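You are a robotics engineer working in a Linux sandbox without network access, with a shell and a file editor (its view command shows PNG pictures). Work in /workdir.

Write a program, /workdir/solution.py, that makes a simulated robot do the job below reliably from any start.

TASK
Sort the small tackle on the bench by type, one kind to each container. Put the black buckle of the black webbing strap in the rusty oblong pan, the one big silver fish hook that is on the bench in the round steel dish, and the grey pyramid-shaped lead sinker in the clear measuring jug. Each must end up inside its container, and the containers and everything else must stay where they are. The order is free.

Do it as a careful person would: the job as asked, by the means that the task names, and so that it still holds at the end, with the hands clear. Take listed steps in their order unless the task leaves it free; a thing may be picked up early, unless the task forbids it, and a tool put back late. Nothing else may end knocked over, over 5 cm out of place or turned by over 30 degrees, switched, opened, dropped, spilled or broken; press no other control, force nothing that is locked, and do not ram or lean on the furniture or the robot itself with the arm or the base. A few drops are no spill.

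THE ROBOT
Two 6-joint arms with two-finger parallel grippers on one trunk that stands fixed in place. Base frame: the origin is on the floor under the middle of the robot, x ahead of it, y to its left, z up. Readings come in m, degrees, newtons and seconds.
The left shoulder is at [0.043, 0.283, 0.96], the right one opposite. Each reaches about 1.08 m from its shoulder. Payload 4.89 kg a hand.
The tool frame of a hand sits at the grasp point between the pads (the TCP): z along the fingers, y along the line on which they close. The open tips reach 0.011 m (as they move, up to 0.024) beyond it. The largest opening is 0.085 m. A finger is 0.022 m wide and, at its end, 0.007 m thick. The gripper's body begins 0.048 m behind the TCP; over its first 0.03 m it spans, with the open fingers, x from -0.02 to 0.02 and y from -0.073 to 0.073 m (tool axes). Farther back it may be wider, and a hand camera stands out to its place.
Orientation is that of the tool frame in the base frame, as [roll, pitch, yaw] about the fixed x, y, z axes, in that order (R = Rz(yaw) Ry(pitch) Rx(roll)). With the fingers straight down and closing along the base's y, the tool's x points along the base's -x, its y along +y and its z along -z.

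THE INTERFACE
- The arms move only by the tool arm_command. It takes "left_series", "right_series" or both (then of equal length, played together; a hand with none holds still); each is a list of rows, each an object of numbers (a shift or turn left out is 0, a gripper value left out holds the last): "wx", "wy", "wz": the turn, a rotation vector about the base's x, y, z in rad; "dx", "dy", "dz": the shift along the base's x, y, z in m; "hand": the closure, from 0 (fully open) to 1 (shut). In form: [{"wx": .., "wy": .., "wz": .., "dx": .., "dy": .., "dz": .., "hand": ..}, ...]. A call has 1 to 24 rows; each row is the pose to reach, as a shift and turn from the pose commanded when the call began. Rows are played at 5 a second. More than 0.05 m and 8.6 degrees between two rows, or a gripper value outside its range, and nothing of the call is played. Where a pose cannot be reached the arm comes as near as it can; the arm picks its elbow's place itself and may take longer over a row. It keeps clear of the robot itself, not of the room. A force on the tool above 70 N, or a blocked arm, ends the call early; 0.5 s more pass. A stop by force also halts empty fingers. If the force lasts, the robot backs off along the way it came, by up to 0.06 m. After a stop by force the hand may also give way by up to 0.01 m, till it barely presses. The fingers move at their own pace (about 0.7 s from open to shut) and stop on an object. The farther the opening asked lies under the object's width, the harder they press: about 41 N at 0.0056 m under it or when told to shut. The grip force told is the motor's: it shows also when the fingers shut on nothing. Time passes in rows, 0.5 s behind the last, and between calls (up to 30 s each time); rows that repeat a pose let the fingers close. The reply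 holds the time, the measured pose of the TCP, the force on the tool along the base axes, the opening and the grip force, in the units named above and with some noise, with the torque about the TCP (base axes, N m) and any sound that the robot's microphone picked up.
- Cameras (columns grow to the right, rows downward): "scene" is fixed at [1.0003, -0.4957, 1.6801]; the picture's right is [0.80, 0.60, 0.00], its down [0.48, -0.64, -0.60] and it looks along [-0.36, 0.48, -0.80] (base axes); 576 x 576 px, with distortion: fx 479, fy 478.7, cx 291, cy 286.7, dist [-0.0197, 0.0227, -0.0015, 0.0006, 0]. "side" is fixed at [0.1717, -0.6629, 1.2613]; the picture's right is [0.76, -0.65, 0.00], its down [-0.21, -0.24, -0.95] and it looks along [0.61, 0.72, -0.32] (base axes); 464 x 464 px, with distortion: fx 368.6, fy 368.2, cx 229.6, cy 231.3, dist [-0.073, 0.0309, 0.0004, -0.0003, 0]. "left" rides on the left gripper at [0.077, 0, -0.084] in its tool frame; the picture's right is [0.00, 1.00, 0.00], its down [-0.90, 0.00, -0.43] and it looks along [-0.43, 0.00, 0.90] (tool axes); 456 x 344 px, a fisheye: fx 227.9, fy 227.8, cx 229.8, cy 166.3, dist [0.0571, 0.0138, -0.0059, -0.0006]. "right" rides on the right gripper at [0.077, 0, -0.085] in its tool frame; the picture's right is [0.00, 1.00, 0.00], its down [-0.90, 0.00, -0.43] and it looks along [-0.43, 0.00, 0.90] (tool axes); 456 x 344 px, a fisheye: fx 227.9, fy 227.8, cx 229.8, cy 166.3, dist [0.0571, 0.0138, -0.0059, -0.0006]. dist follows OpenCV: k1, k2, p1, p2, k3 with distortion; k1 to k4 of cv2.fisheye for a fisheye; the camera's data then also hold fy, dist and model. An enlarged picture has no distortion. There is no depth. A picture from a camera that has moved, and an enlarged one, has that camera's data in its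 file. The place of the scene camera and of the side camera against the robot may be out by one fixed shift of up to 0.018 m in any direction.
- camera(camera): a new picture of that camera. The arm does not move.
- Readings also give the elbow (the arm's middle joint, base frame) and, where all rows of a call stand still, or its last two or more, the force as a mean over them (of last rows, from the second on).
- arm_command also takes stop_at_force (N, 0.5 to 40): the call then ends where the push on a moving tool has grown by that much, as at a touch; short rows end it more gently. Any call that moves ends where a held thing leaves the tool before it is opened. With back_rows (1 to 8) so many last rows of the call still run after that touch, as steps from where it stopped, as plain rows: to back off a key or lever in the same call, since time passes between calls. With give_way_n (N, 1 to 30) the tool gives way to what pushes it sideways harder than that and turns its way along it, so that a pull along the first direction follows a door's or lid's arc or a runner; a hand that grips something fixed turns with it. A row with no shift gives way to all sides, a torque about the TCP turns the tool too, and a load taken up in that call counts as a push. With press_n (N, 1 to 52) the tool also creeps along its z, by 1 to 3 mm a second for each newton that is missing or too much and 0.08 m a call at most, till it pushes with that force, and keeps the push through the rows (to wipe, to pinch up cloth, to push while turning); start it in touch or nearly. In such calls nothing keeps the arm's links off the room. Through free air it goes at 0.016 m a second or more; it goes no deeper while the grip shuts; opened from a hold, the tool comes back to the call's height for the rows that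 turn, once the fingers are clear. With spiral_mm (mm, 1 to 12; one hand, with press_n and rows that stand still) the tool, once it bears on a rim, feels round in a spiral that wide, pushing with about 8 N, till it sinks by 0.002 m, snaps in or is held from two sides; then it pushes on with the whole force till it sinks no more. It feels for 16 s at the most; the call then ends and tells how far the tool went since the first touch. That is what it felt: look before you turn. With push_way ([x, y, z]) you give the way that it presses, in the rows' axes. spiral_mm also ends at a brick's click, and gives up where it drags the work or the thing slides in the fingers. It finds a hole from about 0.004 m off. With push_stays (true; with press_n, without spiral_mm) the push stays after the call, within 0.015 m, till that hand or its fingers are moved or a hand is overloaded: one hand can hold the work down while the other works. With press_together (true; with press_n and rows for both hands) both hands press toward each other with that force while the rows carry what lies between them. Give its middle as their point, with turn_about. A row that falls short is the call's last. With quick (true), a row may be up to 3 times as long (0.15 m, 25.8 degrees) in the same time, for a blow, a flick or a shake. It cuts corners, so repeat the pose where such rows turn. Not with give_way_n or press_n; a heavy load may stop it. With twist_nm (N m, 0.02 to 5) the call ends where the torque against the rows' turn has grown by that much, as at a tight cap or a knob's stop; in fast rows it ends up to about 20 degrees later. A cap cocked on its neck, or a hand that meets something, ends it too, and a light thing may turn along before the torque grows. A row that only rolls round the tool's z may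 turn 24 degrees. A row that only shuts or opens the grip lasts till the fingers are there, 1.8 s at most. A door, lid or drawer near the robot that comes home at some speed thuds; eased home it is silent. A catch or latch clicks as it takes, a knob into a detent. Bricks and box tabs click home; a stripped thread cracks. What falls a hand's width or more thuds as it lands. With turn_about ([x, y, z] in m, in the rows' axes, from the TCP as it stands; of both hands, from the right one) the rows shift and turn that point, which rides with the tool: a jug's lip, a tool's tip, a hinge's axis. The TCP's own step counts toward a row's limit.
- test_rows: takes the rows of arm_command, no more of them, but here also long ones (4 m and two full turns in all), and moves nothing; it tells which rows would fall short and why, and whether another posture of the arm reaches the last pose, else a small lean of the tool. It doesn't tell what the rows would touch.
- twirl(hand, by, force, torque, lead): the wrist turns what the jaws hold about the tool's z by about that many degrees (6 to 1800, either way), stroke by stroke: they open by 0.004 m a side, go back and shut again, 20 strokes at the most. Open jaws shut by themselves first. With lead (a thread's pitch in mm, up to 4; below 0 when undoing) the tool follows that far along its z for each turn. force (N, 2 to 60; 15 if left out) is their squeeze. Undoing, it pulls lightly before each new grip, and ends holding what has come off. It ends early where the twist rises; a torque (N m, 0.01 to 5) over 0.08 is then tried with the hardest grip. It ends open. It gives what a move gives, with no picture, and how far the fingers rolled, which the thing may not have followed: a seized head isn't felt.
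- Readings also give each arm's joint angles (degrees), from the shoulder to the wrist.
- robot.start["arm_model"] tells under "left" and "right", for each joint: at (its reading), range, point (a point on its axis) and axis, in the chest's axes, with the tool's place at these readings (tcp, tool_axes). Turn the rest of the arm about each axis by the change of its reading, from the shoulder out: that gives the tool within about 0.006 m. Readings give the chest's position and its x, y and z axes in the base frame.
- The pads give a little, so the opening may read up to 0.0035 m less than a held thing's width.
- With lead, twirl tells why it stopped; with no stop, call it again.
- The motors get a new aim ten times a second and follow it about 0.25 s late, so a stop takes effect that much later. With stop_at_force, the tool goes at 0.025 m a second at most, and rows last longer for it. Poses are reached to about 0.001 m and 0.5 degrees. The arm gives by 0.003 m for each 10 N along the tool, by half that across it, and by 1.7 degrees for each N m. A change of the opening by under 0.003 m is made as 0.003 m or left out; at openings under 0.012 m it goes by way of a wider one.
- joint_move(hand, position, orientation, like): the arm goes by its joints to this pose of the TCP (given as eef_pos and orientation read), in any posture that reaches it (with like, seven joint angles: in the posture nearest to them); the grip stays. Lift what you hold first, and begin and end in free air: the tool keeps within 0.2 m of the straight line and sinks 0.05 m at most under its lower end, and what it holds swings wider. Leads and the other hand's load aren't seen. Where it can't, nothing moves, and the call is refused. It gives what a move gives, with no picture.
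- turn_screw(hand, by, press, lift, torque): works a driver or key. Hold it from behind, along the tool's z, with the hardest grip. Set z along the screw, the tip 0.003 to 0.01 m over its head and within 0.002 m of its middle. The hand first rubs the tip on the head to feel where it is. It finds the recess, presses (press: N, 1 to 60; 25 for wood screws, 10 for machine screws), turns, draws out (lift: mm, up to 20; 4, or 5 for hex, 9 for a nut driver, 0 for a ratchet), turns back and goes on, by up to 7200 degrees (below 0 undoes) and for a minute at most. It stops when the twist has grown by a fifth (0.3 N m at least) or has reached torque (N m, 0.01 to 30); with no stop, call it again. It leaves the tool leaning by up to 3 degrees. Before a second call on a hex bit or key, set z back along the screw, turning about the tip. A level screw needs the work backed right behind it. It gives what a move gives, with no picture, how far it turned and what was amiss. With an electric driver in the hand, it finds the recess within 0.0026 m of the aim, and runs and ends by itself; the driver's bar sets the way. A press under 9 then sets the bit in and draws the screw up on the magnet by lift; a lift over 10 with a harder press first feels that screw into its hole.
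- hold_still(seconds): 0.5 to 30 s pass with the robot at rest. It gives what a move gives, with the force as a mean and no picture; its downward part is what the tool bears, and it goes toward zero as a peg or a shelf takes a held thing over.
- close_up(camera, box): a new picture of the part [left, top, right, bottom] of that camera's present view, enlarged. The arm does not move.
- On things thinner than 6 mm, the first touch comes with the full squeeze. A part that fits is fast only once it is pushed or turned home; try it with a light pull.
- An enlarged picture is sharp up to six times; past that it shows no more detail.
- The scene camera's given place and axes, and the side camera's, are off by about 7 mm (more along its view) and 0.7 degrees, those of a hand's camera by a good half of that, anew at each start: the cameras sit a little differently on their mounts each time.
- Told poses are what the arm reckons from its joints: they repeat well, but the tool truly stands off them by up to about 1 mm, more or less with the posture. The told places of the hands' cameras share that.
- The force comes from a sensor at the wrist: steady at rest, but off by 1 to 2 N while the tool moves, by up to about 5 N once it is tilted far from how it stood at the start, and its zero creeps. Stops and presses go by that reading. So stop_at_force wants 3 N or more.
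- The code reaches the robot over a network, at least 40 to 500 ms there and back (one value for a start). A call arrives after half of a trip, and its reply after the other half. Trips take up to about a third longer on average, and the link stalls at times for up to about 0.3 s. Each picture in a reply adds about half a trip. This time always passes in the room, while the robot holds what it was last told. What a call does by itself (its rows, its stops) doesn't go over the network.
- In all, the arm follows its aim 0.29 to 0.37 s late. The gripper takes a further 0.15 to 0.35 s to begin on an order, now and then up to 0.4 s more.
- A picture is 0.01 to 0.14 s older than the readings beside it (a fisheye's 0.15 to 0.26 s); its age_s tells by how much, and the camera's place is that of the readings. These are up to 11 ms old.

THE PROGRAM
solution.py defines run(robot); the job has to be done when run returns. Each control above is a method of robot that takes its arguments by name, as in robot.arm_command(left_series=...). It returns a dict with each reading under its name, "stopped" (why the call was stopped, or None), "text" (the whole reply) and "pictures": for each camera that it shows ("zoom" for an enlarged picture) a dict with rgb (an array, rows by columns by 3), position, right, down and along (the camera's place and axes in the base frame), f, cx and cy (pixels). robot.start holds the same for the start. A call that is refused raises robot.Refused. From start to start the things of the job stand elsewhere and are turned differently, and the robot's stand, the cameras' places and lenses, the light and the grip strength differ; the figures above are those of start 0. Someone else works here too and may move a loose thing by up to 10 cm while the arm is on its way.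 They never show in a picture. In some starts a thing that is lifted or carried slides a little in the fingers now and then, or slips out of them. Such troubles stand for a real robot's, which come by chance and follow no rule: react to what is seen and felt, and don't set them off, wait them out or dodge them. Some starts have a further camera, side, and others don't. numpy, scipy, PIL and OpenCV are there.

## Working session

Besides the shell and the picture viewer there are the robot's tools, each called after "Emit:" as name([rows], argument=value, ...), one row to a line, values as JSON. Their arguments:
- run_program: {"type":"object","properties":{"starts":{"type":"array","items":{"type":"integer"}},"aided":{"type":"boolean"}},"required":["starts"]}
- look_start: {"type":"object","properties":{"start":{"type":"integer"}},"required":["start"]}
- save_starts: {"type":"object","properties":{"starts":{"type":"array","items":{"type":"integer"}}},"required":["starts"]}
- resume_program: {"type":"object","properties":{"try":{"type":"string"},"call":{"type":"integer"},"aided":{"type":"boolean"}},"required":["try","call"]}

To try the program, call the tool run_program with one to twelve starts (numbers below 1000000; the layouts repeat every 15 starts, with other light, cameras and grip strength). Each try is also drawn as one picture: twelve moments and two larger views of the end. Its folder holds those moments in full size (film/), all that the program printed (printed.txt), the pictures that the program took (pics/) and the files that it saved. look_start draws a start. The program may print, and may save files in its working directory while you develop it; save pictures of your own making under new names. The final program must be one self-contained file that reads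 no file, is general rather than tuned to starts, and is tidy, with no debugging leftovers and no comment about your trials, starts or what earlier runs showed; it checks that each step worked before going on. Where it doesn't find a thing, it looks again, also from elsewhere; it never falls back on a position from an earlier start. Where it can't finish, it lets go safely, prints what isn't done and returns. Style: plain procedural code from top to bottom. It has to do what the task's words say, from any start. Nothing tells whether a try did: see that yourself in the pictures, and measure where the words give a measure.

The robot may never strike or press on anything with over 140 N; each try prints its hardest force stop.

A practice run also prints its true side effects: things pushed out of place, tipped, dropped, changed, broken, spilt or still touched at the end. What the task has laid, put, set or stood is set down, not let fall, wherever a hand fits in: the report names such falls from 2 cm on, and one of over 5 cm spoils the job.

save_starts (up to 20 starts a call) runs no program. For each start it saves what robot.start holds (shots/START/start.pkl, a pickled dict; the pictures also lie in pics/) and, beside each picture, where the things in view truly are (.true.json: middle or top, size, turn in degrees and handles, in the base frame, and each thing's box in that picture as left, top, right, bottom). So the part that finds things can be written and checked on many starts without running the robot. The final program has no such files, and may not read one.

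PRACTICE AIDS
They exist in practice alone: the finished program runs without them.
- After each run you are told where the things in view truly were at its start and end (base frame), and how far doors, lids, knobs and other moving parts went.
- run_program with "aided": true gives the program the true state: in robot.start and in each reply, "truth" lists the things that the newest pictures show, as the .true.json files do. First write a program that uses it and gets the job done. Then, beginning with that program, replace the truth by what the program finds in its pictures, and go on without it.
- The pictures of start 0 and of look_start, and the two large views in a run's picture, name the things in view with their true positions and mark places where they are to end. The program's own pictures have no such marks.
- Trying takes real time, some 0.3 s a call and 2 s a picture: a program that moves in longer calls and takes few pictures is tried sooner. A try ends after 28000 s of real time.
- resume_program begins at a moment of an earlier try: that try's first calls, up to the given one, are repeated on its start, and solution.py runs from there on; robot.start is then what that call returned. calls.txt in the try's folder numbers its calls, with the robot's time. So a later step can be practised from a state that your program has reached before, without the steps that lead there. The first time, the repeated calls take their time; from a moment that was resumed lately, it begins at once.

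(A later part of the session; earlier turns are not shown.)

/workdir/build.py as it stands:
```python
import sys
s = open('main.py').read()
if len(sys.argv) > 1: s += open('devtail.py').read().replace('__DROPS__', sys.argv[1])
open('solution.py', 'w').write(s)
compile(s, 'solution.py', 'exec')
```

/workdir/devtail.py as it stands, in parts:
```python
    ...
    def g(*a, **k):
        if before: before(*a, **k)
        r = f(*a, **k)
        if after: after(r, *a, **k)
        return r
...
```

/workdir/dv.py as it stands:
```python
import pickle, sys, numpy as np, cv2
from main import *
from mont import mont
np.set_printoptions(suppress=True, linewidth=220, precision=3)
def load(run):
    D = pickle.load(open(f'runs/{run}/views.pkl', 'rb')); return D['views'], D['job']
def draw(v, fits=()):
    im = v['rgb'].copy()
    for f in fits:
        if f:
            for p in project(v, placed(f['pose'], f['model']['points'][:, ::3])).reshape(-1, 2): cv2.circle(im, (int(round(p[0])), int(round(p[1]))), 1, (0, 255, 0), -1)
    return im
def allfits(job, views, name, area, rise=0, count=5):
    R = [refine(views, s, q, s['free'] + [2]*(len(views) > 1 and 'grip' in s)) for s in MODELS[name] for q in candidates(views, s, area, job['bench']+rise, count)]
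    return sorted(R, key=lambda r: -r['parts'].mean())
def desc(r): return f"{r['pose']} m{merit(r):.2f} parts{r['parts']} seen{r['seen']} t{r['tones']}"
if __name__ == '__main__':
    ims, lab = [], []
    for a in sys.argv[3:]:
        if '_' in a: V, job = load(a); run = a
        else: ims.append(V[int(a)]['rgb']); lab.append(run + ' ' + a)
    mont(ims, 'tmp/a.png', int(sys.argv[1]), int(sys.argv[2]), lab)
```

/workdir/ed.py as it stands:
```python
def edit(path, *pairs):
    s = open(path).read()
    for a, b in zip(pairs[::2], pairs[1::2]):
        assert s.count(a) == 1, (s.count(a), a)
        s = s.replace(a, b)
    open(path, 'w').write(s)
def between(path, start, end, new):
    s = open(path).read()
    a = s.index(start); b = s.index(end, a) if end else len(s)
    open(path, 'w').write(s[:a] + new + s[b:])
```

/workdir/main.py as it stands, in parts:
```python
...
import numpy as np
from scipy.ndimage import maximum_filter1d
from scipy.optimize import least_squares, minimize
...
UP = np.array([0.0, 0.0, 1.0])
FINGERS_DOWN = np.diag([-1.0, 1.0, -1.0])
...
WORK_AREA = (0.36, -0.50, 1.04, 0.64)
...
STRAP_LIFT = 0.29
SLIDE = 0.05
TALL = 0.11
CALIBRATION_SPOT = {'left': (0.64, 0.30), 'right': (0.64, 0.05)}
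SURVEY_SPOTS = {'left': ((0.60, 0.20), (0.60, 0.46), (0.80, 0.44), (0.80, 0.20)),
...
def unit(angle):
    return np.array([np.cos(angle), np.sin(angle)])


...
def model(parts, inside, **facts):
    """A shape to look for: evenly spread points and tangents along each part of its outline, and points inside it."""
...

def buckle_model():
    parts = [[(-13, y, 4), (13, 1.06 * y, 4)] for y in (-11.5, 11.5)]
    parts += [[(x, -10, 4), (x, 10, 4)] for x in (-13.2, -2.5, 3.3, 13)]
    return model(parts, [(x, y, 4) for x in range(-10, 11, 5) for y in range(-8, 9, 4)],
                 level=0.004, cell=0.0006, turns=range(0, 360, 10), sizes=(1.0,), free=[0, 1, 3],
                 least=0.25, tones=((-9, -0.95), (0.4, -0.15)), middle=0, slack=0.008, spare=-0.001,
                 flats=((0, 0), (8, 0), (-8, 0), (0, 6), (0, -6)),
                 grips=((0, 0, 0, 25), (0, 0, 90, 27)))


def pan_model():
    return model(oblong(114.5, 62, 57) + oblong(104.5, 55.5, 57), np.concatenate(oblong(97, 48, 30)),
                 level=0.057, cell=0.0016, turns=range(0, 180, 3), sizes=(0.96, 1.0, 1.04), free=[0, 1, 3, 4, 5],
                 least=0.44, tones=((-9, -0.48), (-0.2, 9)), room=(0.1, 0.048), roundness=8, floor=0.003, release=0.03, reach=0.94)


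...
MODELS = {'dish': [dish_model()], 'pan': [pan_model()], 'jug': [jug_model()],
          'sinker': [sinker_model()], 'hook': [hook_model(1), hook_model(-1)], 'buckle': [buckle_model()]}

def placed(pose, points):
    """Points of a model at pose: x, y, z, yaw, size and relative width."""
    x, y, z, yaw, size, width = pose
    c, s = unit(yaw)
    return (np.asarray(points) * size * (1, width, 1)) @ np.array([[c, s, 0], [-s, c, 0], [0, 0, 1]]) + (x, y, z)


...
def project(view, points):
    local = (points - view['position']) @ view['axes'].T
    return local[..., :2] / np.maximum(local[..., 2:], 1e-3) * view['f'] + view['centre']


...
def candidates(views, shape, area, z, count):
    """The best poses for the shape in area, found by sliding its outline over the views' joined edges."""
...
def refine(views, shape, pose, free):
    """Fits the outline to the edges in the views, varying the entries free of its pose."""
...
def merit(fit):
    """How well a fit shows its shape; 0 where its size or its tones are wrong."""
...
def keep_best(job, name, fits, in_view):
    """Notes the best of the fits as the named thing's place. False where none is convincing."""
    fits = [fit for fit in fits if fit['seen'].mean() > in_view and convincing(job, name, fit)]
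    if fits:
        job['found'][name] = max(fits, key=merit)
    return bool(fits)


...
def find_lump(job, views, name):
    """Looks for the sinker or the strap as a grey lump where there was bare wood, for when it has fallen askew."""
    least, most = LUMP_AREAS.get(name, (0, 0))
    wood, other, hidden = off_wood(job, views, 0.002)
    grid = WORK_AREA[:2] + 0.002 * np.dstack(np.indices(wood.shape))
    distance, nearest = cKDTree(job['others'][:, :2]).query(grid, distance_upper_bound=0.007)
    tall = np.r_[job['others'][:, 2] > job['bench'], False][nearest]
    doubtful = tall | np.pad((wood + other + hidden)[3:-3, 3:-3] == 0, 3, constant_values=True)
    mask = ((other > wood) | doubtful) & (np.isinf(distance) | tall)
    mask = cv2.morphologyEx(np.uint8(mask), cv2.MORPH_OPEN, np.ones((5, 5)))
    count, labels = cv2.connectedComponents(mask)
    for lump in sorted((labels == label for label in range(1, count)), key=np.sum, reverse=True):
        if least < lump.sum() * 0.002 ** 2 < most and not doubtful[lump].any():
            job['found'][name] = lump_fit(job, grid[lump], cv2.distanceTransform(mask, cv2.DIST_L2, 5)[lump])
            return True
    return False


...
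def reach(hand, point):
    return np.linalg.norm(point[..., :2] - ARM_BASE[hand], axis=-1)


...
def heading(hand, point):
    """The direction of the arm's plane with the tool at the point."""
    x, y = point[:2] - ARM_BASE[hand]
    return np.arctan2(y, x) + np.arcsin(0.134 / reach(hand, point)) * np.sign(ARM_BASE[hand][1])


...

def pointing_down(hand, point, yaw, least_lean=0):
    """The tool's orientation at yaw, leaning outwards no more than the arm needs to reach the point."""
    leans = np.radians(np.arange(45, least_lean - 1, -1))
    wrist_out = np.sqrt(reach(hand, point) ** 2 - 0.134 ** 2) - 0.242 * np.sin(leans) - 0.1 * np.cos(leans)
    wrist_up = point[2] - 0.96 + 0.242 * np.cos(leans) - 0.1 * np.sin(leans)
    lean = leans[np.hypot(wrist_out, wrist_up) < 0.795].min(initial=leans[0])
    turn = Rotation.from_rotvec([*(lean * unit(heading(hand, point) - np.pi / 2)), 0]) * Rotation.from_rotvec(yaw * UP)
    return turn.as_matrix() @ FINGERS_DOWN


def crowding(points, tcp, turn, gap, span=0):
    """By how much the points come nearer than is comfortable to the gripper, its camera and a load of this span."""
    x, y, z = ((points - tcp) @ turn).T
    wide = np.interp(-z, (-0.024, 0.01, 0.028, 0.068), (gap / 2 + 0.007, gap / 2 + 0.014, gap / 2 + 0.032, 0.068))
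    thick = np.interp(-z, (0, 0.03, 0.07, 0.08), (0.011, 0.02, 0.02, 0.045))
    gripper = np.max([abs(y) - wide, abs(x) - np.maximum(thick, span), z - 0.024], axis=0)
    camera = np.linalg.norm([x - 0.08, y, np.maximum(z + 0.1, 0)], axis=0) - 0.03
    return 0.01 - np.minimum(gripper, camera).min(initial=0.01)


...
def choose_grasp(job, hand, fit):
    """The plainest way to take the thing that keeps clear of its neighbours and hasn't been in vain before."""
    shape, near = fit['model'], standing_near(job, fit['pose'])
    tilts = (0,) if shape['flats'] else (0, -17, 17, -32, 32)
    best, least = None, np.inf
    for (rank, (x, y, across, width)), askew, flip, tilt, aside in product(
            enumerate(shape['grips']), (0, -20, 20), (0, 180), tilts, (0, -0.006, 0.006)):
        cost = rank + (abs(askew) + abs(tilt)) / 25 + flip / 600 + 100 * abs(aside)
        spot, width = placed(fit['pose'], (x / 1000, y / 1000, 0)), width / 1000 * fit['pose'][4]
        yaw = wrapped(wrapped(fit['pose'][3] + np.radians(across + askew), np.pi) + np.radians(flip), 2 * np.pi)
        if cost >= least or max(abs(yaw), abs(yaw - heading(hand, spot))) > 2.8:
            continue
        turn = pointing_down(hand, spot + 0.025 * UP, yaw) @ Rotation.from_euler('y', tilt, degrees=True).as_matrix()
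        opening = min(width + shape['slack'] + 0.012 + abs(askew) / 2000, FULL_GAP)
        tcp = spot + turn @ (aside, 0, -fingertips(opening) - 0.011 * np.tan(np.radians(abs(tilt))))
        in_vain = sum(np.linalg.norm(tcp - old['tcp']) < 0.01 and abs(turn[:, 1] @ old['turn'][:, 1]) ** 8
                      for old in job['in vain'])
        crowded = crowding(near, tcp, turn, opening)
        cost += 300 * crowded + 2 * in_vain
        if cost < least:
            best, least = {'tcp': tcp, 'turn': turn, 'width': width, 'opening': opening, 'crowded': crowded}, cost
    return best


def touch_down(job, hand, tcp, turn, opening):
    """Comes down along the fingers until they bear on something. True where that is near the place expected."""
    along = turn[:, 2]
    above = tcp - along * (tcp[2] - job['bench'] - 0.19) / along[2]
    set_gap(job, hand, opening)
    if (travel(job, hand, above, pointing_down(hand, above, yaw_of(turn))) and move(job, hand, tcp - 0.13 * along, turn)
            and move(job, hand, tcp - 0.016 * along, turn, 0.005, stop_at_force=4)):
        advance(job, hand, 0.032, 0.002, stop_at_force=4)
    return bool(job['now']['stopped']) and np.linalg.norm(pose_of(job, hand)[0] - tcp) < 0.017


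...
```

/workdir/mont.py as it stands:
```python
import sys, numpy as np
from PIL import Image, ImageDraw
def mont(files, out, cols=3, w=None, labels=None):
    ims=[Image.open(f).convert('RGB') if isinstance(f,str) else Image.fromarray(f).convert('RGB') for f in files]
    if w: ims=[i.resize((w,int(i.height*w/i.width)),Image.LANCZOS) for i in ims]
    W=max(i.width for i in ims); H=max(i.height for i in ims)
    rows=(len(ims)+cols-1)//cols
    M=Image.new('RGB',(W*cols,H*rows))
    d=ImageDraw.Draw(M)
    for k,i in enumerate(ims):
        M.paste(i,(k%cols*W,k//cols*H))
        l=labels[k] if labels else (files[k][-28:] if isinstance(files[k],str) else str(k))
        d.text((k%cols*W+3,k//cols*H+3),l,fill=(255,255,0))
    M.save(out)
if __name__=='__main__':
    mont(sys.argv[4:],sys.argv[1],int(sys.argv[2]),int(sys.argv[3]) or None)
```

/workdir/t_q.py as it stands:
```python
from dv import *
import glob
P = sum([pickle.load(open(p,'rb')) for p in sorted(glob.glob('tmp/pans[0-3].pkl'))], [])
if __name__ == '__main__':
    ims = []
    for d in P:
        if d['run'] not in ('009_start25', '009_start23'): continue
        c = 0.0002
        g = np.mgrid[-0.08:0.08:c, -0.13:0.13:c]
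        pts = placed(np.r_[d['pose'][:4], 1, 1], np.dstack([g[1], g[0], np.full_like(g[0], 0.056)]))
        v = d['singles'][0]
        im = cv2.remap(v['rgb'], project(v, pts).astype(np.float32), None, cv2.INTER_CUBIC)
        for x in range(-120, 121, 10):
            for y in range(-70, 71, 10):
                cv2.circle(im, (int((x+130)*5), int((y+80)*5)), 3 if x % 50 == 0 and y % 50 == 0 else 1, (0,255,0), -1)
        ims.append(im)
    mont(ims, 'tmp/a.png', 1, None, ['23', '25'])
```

View /workdir/tmp/a.png

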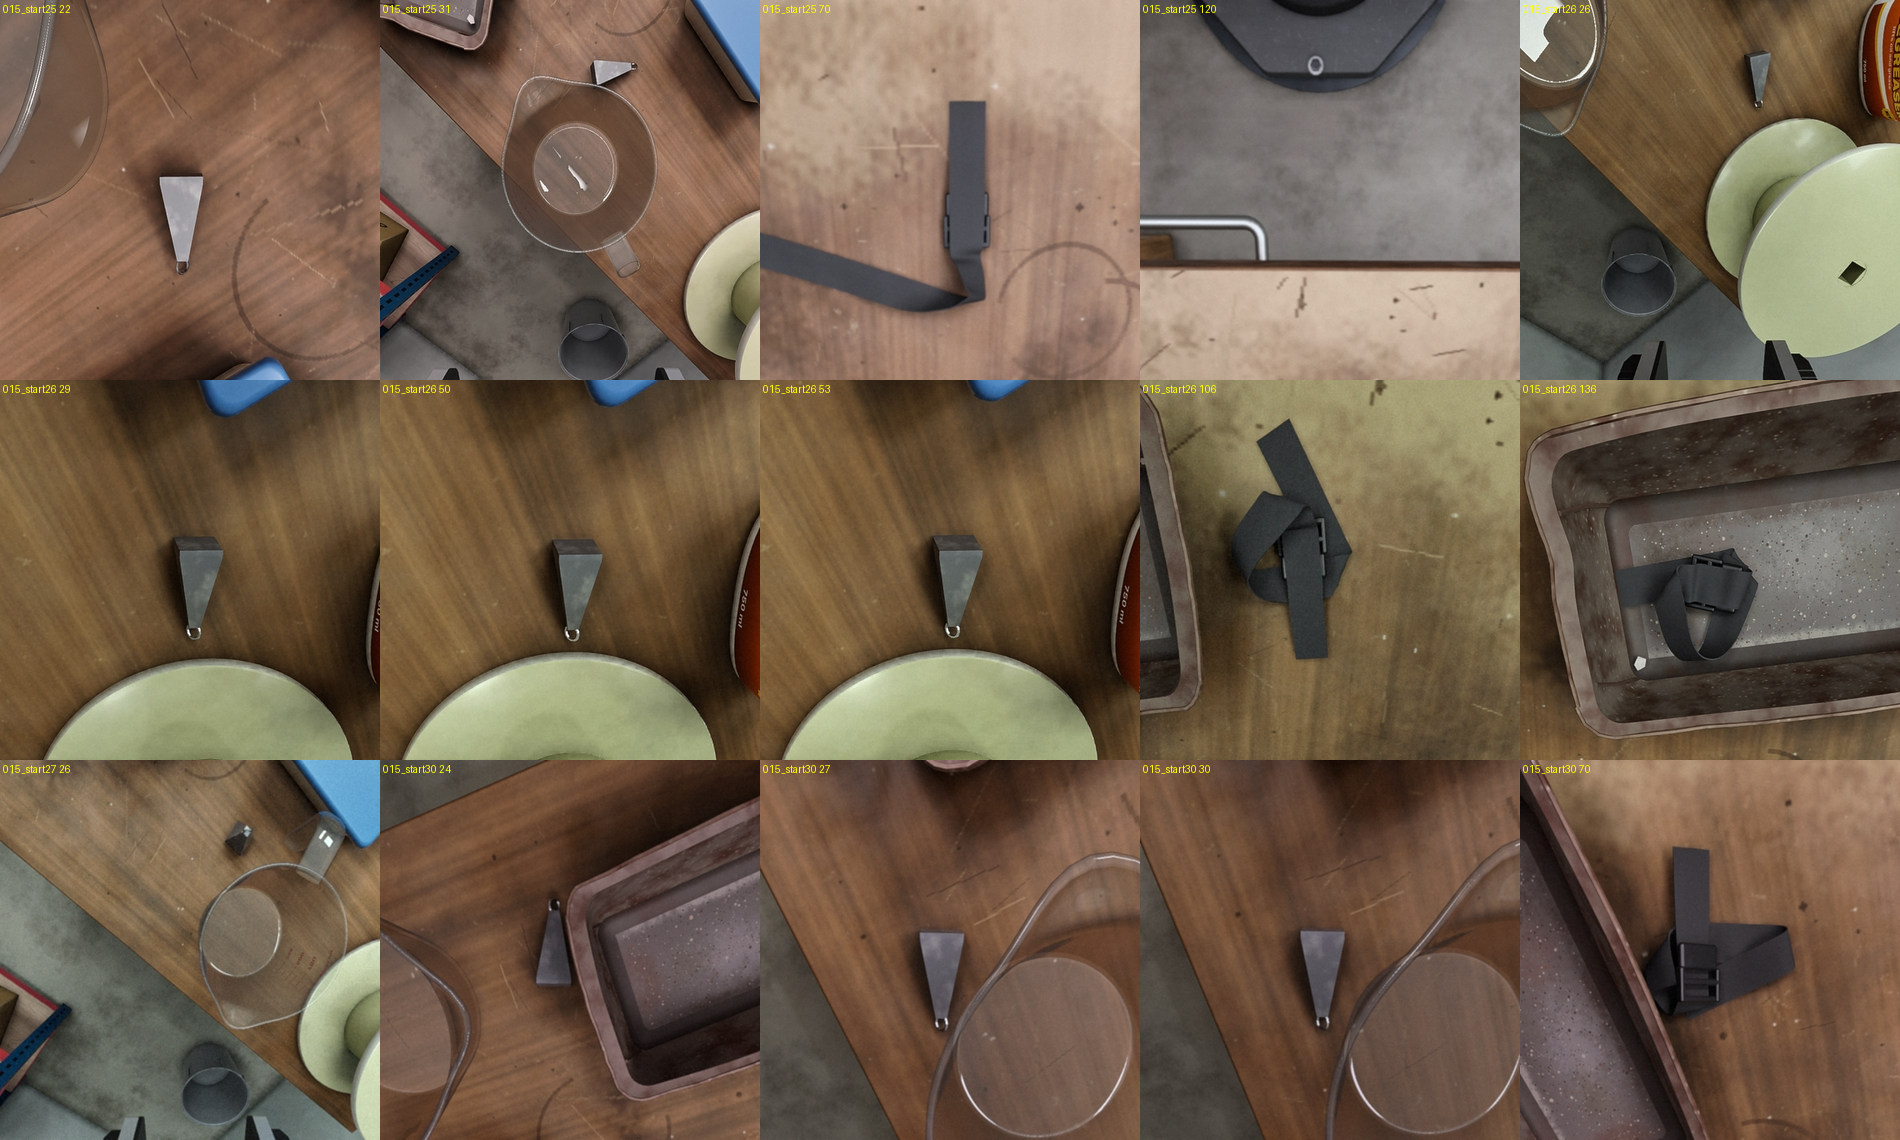

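```bash
cd /workdir && cat > t_u.py <<'E'
from dv import *
import re, glob
# collect: buckle looks with truth, and lump cases
B, LU = [], []
for run in ['013_start32','013_start33','013_start34','013_start35','014_start31','014_start34','014_start35','015_start25','015_start26','015_start27','015_start30']:
    V, job = load(run); L = open(f'runs/{run}/log.txt').read()
    last = {}
    for m in re.finditer(r'FIND buckle \[(\d+)\] \[([^\]]*)\] (.*)', L):
        v = V[int(m.group(1))]; area = np.array(m.group(2).split(), float)
        t = [t for t in v['truth'] or [] if t['name'] == 'strap buckle']
        if not t: continue
        t = t[0]; c = np.array(t['centre'])
        if not ((c[:2] > area[:2]).all() and (c[:2] < area[2:]).all()): continue
        key = area[2] - area[0] > 0.2
        if key in last and np.linalg.norm(last[key] - c) < 0.012: continue
        last[key] = c
        B.append(dict(run=run, v=v, area=tuple(area), t=t, bench=job['bench'], ok=m.group(3) != 'False'))
    lastp = np.zeros(2)
    for m in re.finditer(r'LUMP (\w+) \[([\d, ]+)\] \[([^\]]*)\]', L):
        p = np.array(m.group(3).split(), float)
        if np.linalg.norm(p - lastp) < 0.03: continue
        lastp = p; views = [V[int(i)] for i in m.group(2).split(',')]
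        name = {'buckle': 'strap buckle', 'sinker': 'small lead pyramid sinker'}[m.group(1)]
        t = [t['centre'] for v in views for t in v['truth'] or [] if t['name'] == name]
        LU.append(dict(run=run, name=m.group(1), views=views, p=p, t=t[:1], job=job))
for i in range(0, len(B), 40): pickle.dump(B[i:i+40], open(f'tmp/B{i//40}.pkl', 'wb'))
for i in range(0, len(LU), 8): pickle.dump(LU[i:i+8], open(f'tmp/LU{i//8}.pkl', 'wb'))
print(len(B), len(LU))
ims, lab = [], []
for b in B:
    if b['t']['tilt'] > 130 and b['area'][2] - b['area'][0] < 0.2:
        c = 0.0002; g = np.mgrid[-0.025:0.025:c, -0.06:0.06:c]
        pts = placed(np.r_[b['t']['centre'], np.radians(b['t']['yaw']), 1, 1], np.dstack([g[1], g[0], 0*g[0]]))
        im = cv2.remap(b['v']['rgb'], project(b['v'], pts).astype(np.float32), None, cv2.INTER_CUBIC)
        im = np.uint8(255 * (im / 255) ** 0.7)
        for x in range(-50, 51, 10):
            for y in range(-20, 21, 10): cv2.circle(im, (int((x+60)*5), int((y+25)*5)), 1, (0,255,0), -1)
        ims.append(im); lab.append(f"{b['run']} {b['v']['id']} {b['t']['tilt']}")
mont(ims[:9], 'tmp/a.png', 3, None, lab)
E
python t_u.py
```

```text
87 25
```

View /workdir/tmp/a.png

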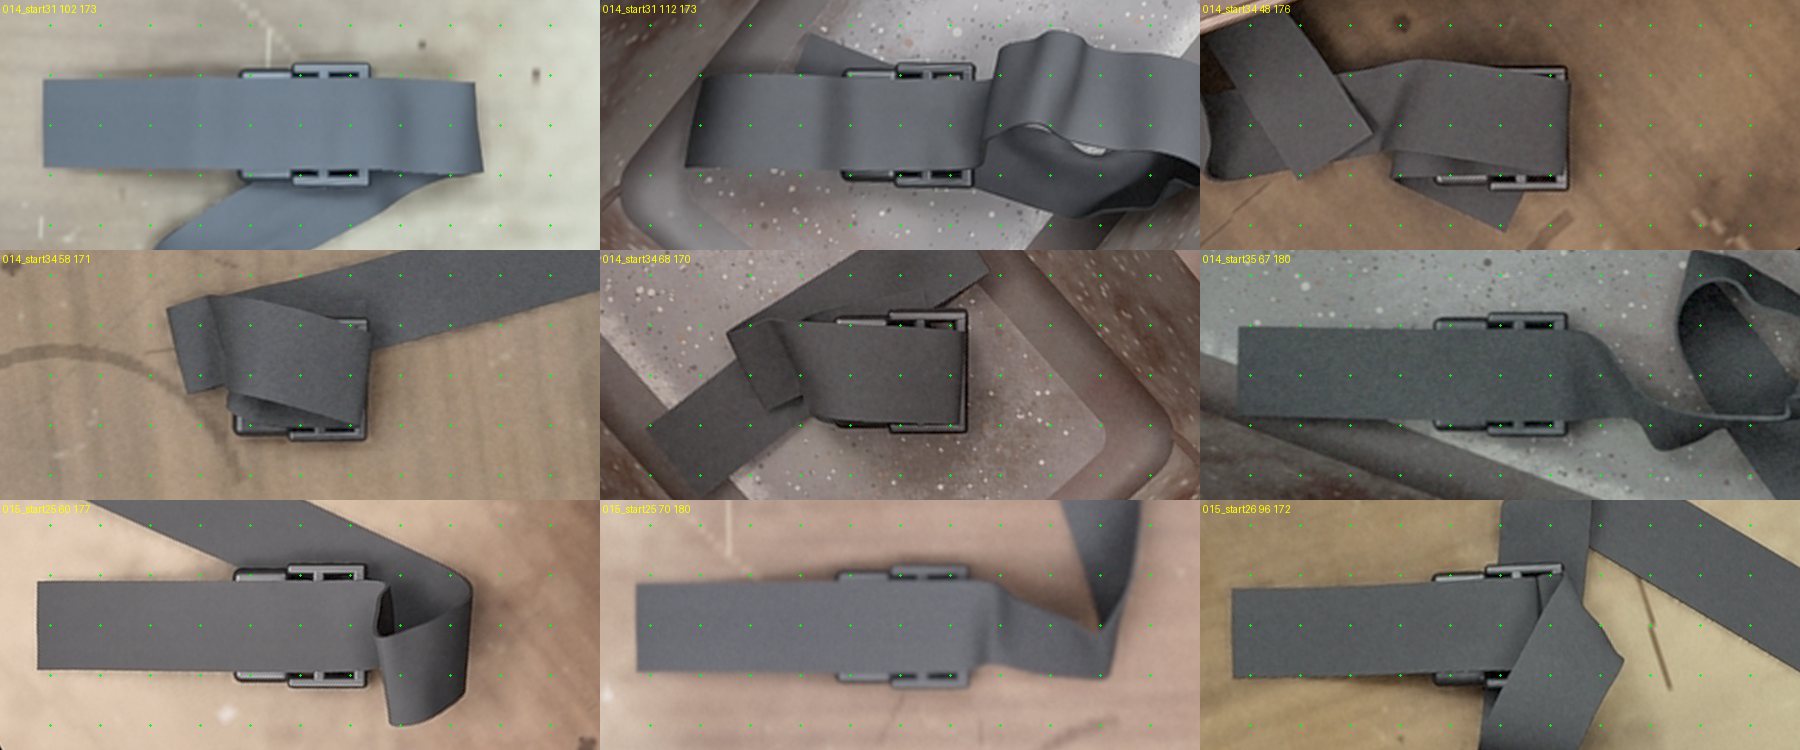

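```bash
cd /workdir && python - <<'E'
from ed import *
P = 'main.py'
between(P, 'def buckle_model', 'def pan_model', '''def buckle_model(face_up):
    """Face up the buckle shows its bars; face down only its sides show, beside the strap's short end."""
    if face_up:
        parts = [[(-13, y, 4), (13, 1.06 * y, 4)] for y in (-11.5, 11.5)]
        parts += [[(x, -10, 4), (x, 10, 4)] for x in (-13.2, -2.5, 3.3, 13)]
    else:
        parts = [[(-13, y, 4), (-13, 1.26 * y, 4), (13.3, 1.39 * y, 4), (13.3, y, 4)] for y in (-9, 9)]
        parts += [[(-15, y, 4), (-52.5, y, 4), (-52.5, 0, 4)] for y in (-9, 9)]
    return model(parts, [(x, y, 4) for x in range(-10, 11, 5) for y in range(-8, 9, 4)],
                 level=0.004, cell=0.0006, turns=range(0, 360, 10 if face_up else 5), sizes=(1.0,), free=[0, 1, 3],
                 least=0.25 if face_up else 0.42, tones=((-9, -0.95), (0.4, -0.15)), middle=0, slack=0.008, spare=-0.001,
                 flats=((0, 0), (8, 0), (-8, 0), (0, 6), (0, -6)), grips=((0, 0, 0, 25), (0, 0, 90, 27)))


''')
edit(P, "'buckle': [buckle_model()]", "'buckle': [buckle_model(True), buckle_model(False)]",
'''        if least < lump.sum() * 0.002 ** 2 < most and not doubtful[lump].any():
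''', '''        border = binary_dilation(lump, iterations=6) & ~binary_dilation(lump, iterations=3)
        on_wood = wood[border].sum() > 1.5 * other[border].sum()
        if least < lump.sum() * 0.002 ** 2 < most and not doubtful[lump].any(): print('      lump', grid[lump].mean(0), wood[border].sum() / (other[border].sum() + wood[border].sum()))
        if least < lump.sum() * 0.002 ** 2 < most and on_wood and not doubtful[lump].any():
''', "import maximum_filter1d", "import binary_dilation, maximum_filter1d")
E
cat > t_v.py <<'E'
from dv import *
import glob
from multiprocessing import Pool
B = sum([pickle.load(open(p,'rb')) for p in sorted(glob.glob('tmp/B?.pkl'))], [])
def one(b):
    out = []
    for s in MODELS['buckle']:
        R = [refine([b['v']], s, q, s['free']) for q in candidates([b['v']], s, b['area'], b['bench'], 8)]
        e = [np.linalg.norm(r['pose'][:2] - b['t']['centre'][:2]) for r in R]
        out.append('%.2f/%.2f' % (max([merit(r) for r, d in zip(R, e) if d < 0.005], default=0), max([merit(r) for r, d in zip(R, e) if d >= 0.005], default=0)))
    return b['t']['tilt'], f"{b['run'][1:3]}.{b['run'][-2:]}.{b['v']['id']}{'W' if b['area'][2]-b['area'][0] > 0.2 else 'N'} t{b['t']['tilt']} " + ' '.join(out)
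if __name__ == '__main__':
    cv2.setNumThreads(0)
    with Pool(2) as p: print(' | '.join(x[1] for x in sorted(p.map(one, B))))
E
cat > t_w.py <<'E'
from dv import *
import glob
for p in sorted(glob.glob('tmp/LU?.pkl')):
    for d in pickle.load(open(p,'rb')):
        job = d['job']
        r = find_lump(job, d['views'], d['name'])
        print(d['run'], d['name'], d['views'][0]['id'], d['p'], d['t'], r and job['found'][d['name']]['pose'][:2])
E
time python t_v.py; python t_w.py
```

```text
13.32.41N t0 0.69/0.12 0.71/0.25 | 13.32.45W t0 0.61/-0.06 0.65/0.45 | 13.32.46N t0 0.67/0.01 0.73/0.35 | 13.33.29N t0 0.71/0.07 0.72/0.30 | 13.33.88N t0 0.67/0.21 0.28/0.26 | 13.34.42N t0 0.64/0.15 0.71/0.30 | 13.34.46W t0 0.64/0.15 0.64/0.41 | 13.34.51N t0 0.66/0.30 0.68/0.41 | 13.35.27N t0 0.67/0.12 0.71/0.26 | 14.31.41N t0 0.70/0.06 0.73/0.31 | 14.31.44N t0 0.72/0.12 0.73/0.43 | 14.34.42N t0 0.64/0.11 0.71/0.31 | 14.35.44N t0 0.66/0.10 0.70/0.25 | 15.25.51N t0 0.60/0.01 0.70/0.27 | 15.26.87N t0 0.25/0.05 0.70/0.41 | 15.27.75N t0 0.64/0.07 0.71/0.24 | 15.27.90N t0 0.72/0.23 0.62/0.38 | 15.30.54N t0 0.66/0.04 0.71/0.34 | 15.30.84N t0 0.74/0.25 0.61/0.41 | 13.33.33W t3 0.69/0.09 0.65/0.43 | 13.33.34N t3 0.68/0.13 0.71/0.28 | 15.26.93N t3 0.62/0.29 0.61/0.34 | 15.30.72N t3 0.59/0.41 0.56/0.21 | 14.34.45N t5 0.60/0.26 0.57/0.47 | 13.33.36N t7 0.71/0.31 0.71/0.29 | 15.30.60N t7 0.63/0.33 0.62/0.08 | 15.26.90N t8 0.65/0.35 0.64/0.43 | 13.32.70N t10 0.25/0.10 0.29/0.37 | 13.32.78W t10 0.26/0.00 0.31/0.49 | 15.27.81N t10 0.60/0.33 0.58/0.37 | 15.27.87N t10 0.59/0.32 0.55/0.16 | 13.35.35W t11 0.04/0.01 0.18/0.44 | 13.35.37N t11 0.44/0.31 0.39/0.34 | 15.30.78N t12 0.64/0.28 0.37/0.14 | 15.25.57N t14 0.64/0.35 0.55/0.19 | 15.27.84N t14 0.58/0.18 0.15/0.51 | 13.32.49W t15 0.64/0.27 0.58/0.51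 | 13.32.50N t15 0.49/0.12 0.55/0.09 | 13.32.67N t15 0.67/0.38 0.48/0.46 | 15.27.78N t15 0.58/0.21 0.14/0.47 | 13.35.31W t16 0.33/0.12 0.36/0.16 | 13.35.32N t16 0.44/0.08 0.41/0.18 | 13.32.53W t17 0.41/0.13 0.41/0.45 | 13.32.54N t17 0.28/0.11 0.36/0.25 | 13.33.43W t17 0.66/0.21 0.00/0.47 | 13.33.44N t17 0.65/0.13 0.33/0.37 | 13.35.136N t17 0.31/0.06 0.00/0.44 | 13.34.54W t22 0.37/0.32 0.54/0.00 | 13.34.55N t22 0.63/0.27 0.60/0.22 | 13.35.121W t22 0.00/0.00 0.00/0.52 | 15.30.57N t22 0.54/0.24 0.44/0.42 | 15.25.54N t23 0.57/0.30 0.44/0.37 | 13.35.85W t30 0.42/0.05 0.31/0.45 | 13.35.86N t30 0.54/0.24 0.34/0.33 | 14.31.89W t30 0.43/0.32 0.32/0.38 | 14.31.90N t30 0.57/0.23 0.44/0.23 | 13.35.60N t34 0.41/0.17 0.26/0.41 | 15.30.63N t39 0.01/0.04 0.27/0.35 | 15.30.64W t39 0.17/0.06 0.30/0.38 | 14.35.57N t63 0.00/0.06 0.00/0.20 | 14.35.58W t63 0.00/0.05 0.00/0.19 | 14.35.47N t90 0.00/0.00 0.00/0.28 | 14.35.48W t90 0.00/0.20 0.00/0.36 | 15.26.136N t168 0.03/0.05 0.15/0.41 | 15.26.137W t168 0.00/0.23 0.00/0.47 | 14.34.68N t170 0.06/-0.04 0.18/0.32 | 14.34.69W t170 0.05/0.00 0.00/0.46 | 14.34.58N t171 0.01/0.08 0.00/0.17 | 14.34.59W t171 -0.05/0.03 0.00/0.18 | 15.26.96N t172 0.00/0.10 0.35/0.47 | 15.26.97W t172 0.00/-0.05 0.32/0.28 | 14.31.102N t173 -0.01/0.04 0.56/0.44 | 14.31.103W t173 0.00/0.05 0.54/0.35 | 14.31.112N t173 0.02/0.30 0.23/0.39 | 15.26.126N t174 -0.01/0.17 0.06/0.22 | 15.26.127W t174 0.06/0.09 0.00/0.28 | 14.31.93W t175 0.00/0.02 0.61/0.49 | 14.34.48N t176 0.04/0.01 0.00/0.43 | 14.34.49W t176 0.01/0.07 0.00/0.44 | 15.25.60N t177 0.00/0.09 0.60/0.19 | 15.25.61W t177 0.00/0.01 0.56/0.26 | 15.26.106N t177 0.00/0.00 0.36/0.40 | 15.26.107W t177 0.00/0.03 0.25/0.32 | 14.35.67N t180 0.03/0.10 0.64/0.38 | 14.35.68W t180 -0.02/0.03 0.53/0.48 | 15.25.70N t180 0.01/0.00 0.69/0.23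 | 15.25.71W t180 -0.04/0.00 0.64/0.29
      lump [ 0.478 -0.241] 0.74282295
013_start35 buckle 70 [ 0.546 -0.174] [[0.537, -0.176, 0.816]] [ 0.468 -0.242]
      lump [ 0.555 -0.188] 0.993022
013_start35 buckle 126 [ 0.566 -0.25 ] [[0.563, -0.256, 0.81]] [ 0.566 -0.25 ]
      lump [ 0.594 -0.27 ] 0.99241465
013_start35 buckle 132 [ 0.602 -0.28 ] [[0.564, -0.255, 0.808]] [ 0.602 -0.28 ]
      lump [ 0.576 -0.031] 1.0
014_start31 buckle 54 [ 0.588 -0.002] [[0.568, -0.04, 0.808]] [ 0.588 -0.002]
      lump [0.654 0.041] 1.0
014_start31 buckle 79 [0.65  0.038] [[0.367, -0.424, 1.059]] [0.65  0.038]
      lump [ 0.737 -0.074] 0.94543225
014_start31 buckle 93 [ 0.714 -0.078] [[0.73, -0.065, 0.803]] [ 0.714 -0.078]
      lump [0.579 0.228] 0.9823113
014_start31 buckle 103 [0.568 0.23 ] [[0.571, 0.236, 0.804]] [0.568 0.23 ]
      lump [ 0.644 -0.183] 0.9990167
014_start34 buckle 49 [ 0.664 -0.204] [[0.665, -0.207, 0.8]] [ 0.664 -0.204]
      lump [0.659 0.127] 1.0
014_start34 buckle 59 [0.672 0.162] [[0.676, 0.16, 0.802]] [0.672 0.162]
      lump [ 0.538 -0.154] 0.9
014_start35 buckle 48 [ 0.542 -0.154] [[0.579, -0.14, 0.813]] [ 0.542 -0.154]
      lump [ 0.574 -0.096] 0.8988673
014_start35 buckle 58 [ 0.566 -0.088] [[0.619, -0.066, 0.813]] [ 0.566 -0.088]
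      lump [ 0.769 -0.25 ] 0.94630873
015_start25 sinker 28 [ 0.766 -0.254] [[0.771, -0.241, 0.801]] [ 0.766 -0.254]
      lump [0.426 0.025] 0.27572018
      lump [ 0.506 -0.092] 0.8943507
015_start25 buckle 61 [0.438 0.022] [[0.522, -0.095, 0.797]] [ 0.522 -0.102]
      lump [ 0.507 -0.091] 0.92388266
015_start25 buckle 65 [ 0.518 -0.098] [[0.522, -0.095, 0.797]] [ 0.518 -0.098]
      lump [0.627 0.103] 0.9847812
015_start25 buckle 71 [0.614 0.06 ] [[0.604, 0.18, 0.796]] [0.614 0.06 ]
      lump [0.425 0.025] 0.22691293
      lump [0.627 0.101] 0.98533726
015_start25 buckle 75 [0.438 0.022] [[0.604, 0.18, 0.796]] [0.618 0.07 ]
      lump [ 0.952 -0.214] 0.9640103
015_start26 sinker 19 [ 0.948 -0.21 ] [[0.958, -0.219, 0.795]] [ 0.948 -0.21 ]
      lump [0.578 0.006] 1.0
015_start26 buckle 97 [0.584 0.002] [[0.589, 0.005, 0.794]] [0.584 0.002]
      lump [0.7   0.014] 0.9567474
015_start26 buckle 127 [0.702 0.016] [[0.705, 0.019, 0.796]] [0.702 0.016]
015_start26 buckle 137 [ 0.778 -0.396] [[0.593, -0.196, 0.8]] False
      lump [ 0.825 -0.411] 0.5448625
015_start26 buckle 141 [ 0.822 -0.414] [[0.593, -0.196, 0.8]] False
      lump [ 0.974 -0.201] 0.9644809
015_start26 sinker 213 [ 0.97  -0.198] [[0.98, -0.206, 0.795]] [ 0.97  -0.198]
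      lump [ 0.82  -0.417] 0.5243243
015_start26 buckle 247 [ 0.82  -0.418] [[0.593, -0.196, 0.8]] False
      lump [ 0.897 -0.175] 0.6399287
015_start27 sinker 19 [ 0.8   -0.178] [[0.802, -0.181, 0.83]] [ 0.896 -0.176]
      lump [ 0.63  -0.078] 1.0
015_start30 buckle 73 [ 0.634 -0.08 ] [[0.637, -0.086, 0.802]] [ 0.634 -0.08 ]
real	0m31.151s
user	1m0.168s
sys	0m0.423s
```

```bash
cd /workdir && python - <<'E'
from ed import *
P = 'main.py'
edit(P, "        if least < lump.sum() * 0.002 ** 2 < most and not doubtful[lump].any(): print('      lump', grid[lump].mean(0), wood[border].sum() / (other[border].sum() + wood[border].sum()))\n", "",
 "> 1.5 * other[border]", "> 3.5 * other[border]", "least=0.25 if face_up else 0.42", "least=0.26 if face_up else 0.55")
between(P, 'def pointing_down', 'def crowding', '''def within_reach(hand, point, lean):
    """Whether the arm gets the tool to the point with its fingers leaning outwards by this angle."""
    wrist_out = np.sqrt(reach(hand, point) ** 2 - 0.134 ** 2) - 0.242 * np.sin(lean) - 0.1 * np.cos(lean)
    wrist_up = point[2] - 0.96 + 0.242 * np.cos(lean) - 0.1 * np.sin(lean)
    return np.hypot(wrist_out, wrist_up) < 0.795


def pointing_down(hand, point, yaw, least_lean=0):
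    """The tool's orientation at yaw, leaning outwards no more than the arm needs to reach the point."""
    leans = np.radians(np.arange(45, least_lean - 1, -1))
    lean = leans[within_reach(hand, point, leans)].min(initial=leans[0])
    turn = Rotation.from_rotvec([*(lean * unit(heading(hand, point) - np.pi / 2)), 0]) * Rotation.from_rotvec(yaw * UP)
    return turn.as_matrix() @ FINGERS_DOWN


''')
edit(P, '''        crowded = crowding(near, tcp, turn, opening)
        cost += 300 * crowded + 2 * in_vain
        if cost < least:
''', '''        crowded = crowding(near, tcp, turn, opening)
        cost += 300 * crowded + 2 * in_vain
        lean = np.arctan2(turn[:2, 2] @ unit(heading(hand, spot)), -turn[2, 2])
        if cost < least and (tilt == 0 or within_reach(hand, tcp - APPROACH * turn[:, 2], lean)):
''', "tcp - 0.13 * along", "tcp - APPROACH * along", "SLIDE = 0.05\n", "SLIDE = 0.05\nAPPROACH = 0.13\n")
E
cat > t_x.py <<'E'
from t_q import *
import time
from multiprocessing import Pool
def one(d):
    out = []; t = time.process_time()
    for s in MODELS['buckle']:
        R = sorted([refine(d['survey'], s, q, s['free']) for q in candidates(d['survey'], s, WORK_AREA, d['bench'], 16)], key=lambda r: -merit(r)); b = R[0]
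        other = [r for r in R if np.linalg.norm(r['pose'][:2]-b['pose'][:2]) > 0.008]
        out.append(f"{b['pose'][:2]} m{merit(b):.2f} t{b['tones'].round(2)} 2nd {merit(other[0]):.2f} {other[0]['pose'][:2]} {time.process_time()-t:.0f}s")
    return d['run'][-2:] + ' ' + ' | '.join(out)
if __name__ == '__main__':
    cv2.setNumThreads(0)
    with Pool(2) as p:
        for l in p.imap(one, P): print(l)
E
python t_x.py
```

```text
21 [0.483 0.208] m0.59 t[-0.73 -0.52] 2nd 0.12 [0.488 0.193] 5s | [0.483 0.208] m0.70 t[-0.49 -0.52] 2nd 0.35 [0.429 0.149] 13s
22 [0.771 0.023] m0.71 t[-0.39 -0.54] 2nd 0.09 [0.767 0.032] 5s | [0.772 0.022] m0.68 t[-0.71 -0.54] 2nd 0.18 [0.518 0.416] 13s
23 [0.634 0.209] m0.58 t[-0.74 -0.47] 2nd 0.09 [0.618 0.206] 5s | [0.633 0.209] m0.67 t[-0.66 -0.46] 2nd 0.28 [ 0.493 -0.061] 13s
24 [0.644 0.007] m0.63 t[-0.58 -0.48] 2nd 0.00 [ 0.455 -0.314] 5s | [0.643 0.007] m0.67 t[-0.68 -0.49] 2nd 0.28 [ 0.453 -0.24 ] 13s
25 [0.532 0.065] m0.66 t[-0.47 -0.46] 2nd 0.06 [0.81 0.62] 5s | [0.532 0.064] m0.65 t[-0.31 -0.46] 2nd 0.25 [ 0.931 -0.411] 13s
26 [0.609 0.125] m0.45 t[-0.65 -0.59] 2nd 0.10 [0.6   0.127] 5s | [0.609 0.124] m0.65 t[-0.61 -0.59] 2nd 0.12 [0.514 0.413] 13s
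27 [0.571 0.096] m0.71 t[-0.26 -0.59] 2nd 0.04 [0.58  0.094] 5s | [0.57  0.096] m0.64 t[-0.02 -0.6 ] 2nd 0.53 [ 0.488 -0.498] 13s
29 [0.506 0.099] m0.68 t[-0.33 -0.65] 2nd 0.13 [0.982 0.487] 5s | [0.507 0.099] m0.67 t[-0.19 -0.64] 2nd 0.33 [0.443 0.214] 13s
28 [0.6  0.09] m0.71 t[-0.43 -0.55] 2nd 0.08 [0.614 0.082] 5s | [0.599 0.09 ] m0.64 t[-0.06 -0.55] 2nd 0.32 [0.429 0.161] 13s
29 [0.506 0.099] m0.67 t[-0.39 -0.65] 2nd 0.06 [0.498 0.095] 5s | [0.507 0.099] m0.68 t[-0.21 -0.65] 2nd 0.37 [0.443 0.214] 12s
30 [0.652 0.254] m0.68 t[-0.35 -0.55] 2nd 0.07 [1.01  0.615] 5s | [0.651 0.255] m0.62 t[-0.38 -0.55] 2nd 0.58 [ 0.478 -0.499] 13s
31 [0.717 0.26 ] m0.62 t[-0.6  -0.46] 2nd 0.10 [0.724 0.273] 5s | [0.717 0.259] m0.66 t[-0.59 -0.47] 2nd 0.50 [ 0.497 -0.48 ] 13s
32 [0.604 0.045] m0.71 t[-0.27 -0.5 ] 2nd 0.02 [0.604 0.035] 5s | [0.604 0.046] m0.64 t[-0.32 -0.51] 2nd 0.51 [0.827 0.474] 13s
33 [0.686 0.279] m0.71 t[-0.48 -0.5 ] 2nd 0.14 [0.687 0.289] 5s | [0.686 0.278] m0.68 t[-0.98 -0.5 ] 2nd 0.58 [ 0.516 -0.492] 13s
34 [ 0.625 -0.022] m0.62 t[-0.78 -0.48] 2nd 0.05 [ 0.587 -0.066] 5s | [ 0.625 -0.022] m0.68 t[-0.6  -0.48] 2nd 0.44 [0.878 0.642] 13s
35 [0.646 0.112] m0.65 t[-0.53 -0.53] 2nd 0.06 [0.638 0.116] 5s | [0.647 0.111] m0.60 t[-0.65 -0.53] 2nd 0.49 [ 0.416 -0.027] 13s
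```

```bash
cd /workdir && python - <<'E'
from ed import *
edit('main.py', "max(fits, key=merit)", "max(fits, key=lambda fit: merit(fit) - fit['model']['least'])")
E
rm -f runs/013*/views.pkl runs/015_start2[56]/views.pkl; rm -rf runs/01[2-5]*/pics
python build.py "{'sinker':[(20,120)]*2,'hook':[(-5,40)]*2,'buckle':[(-10,40)]*3}"
```

```text
(no output)
```

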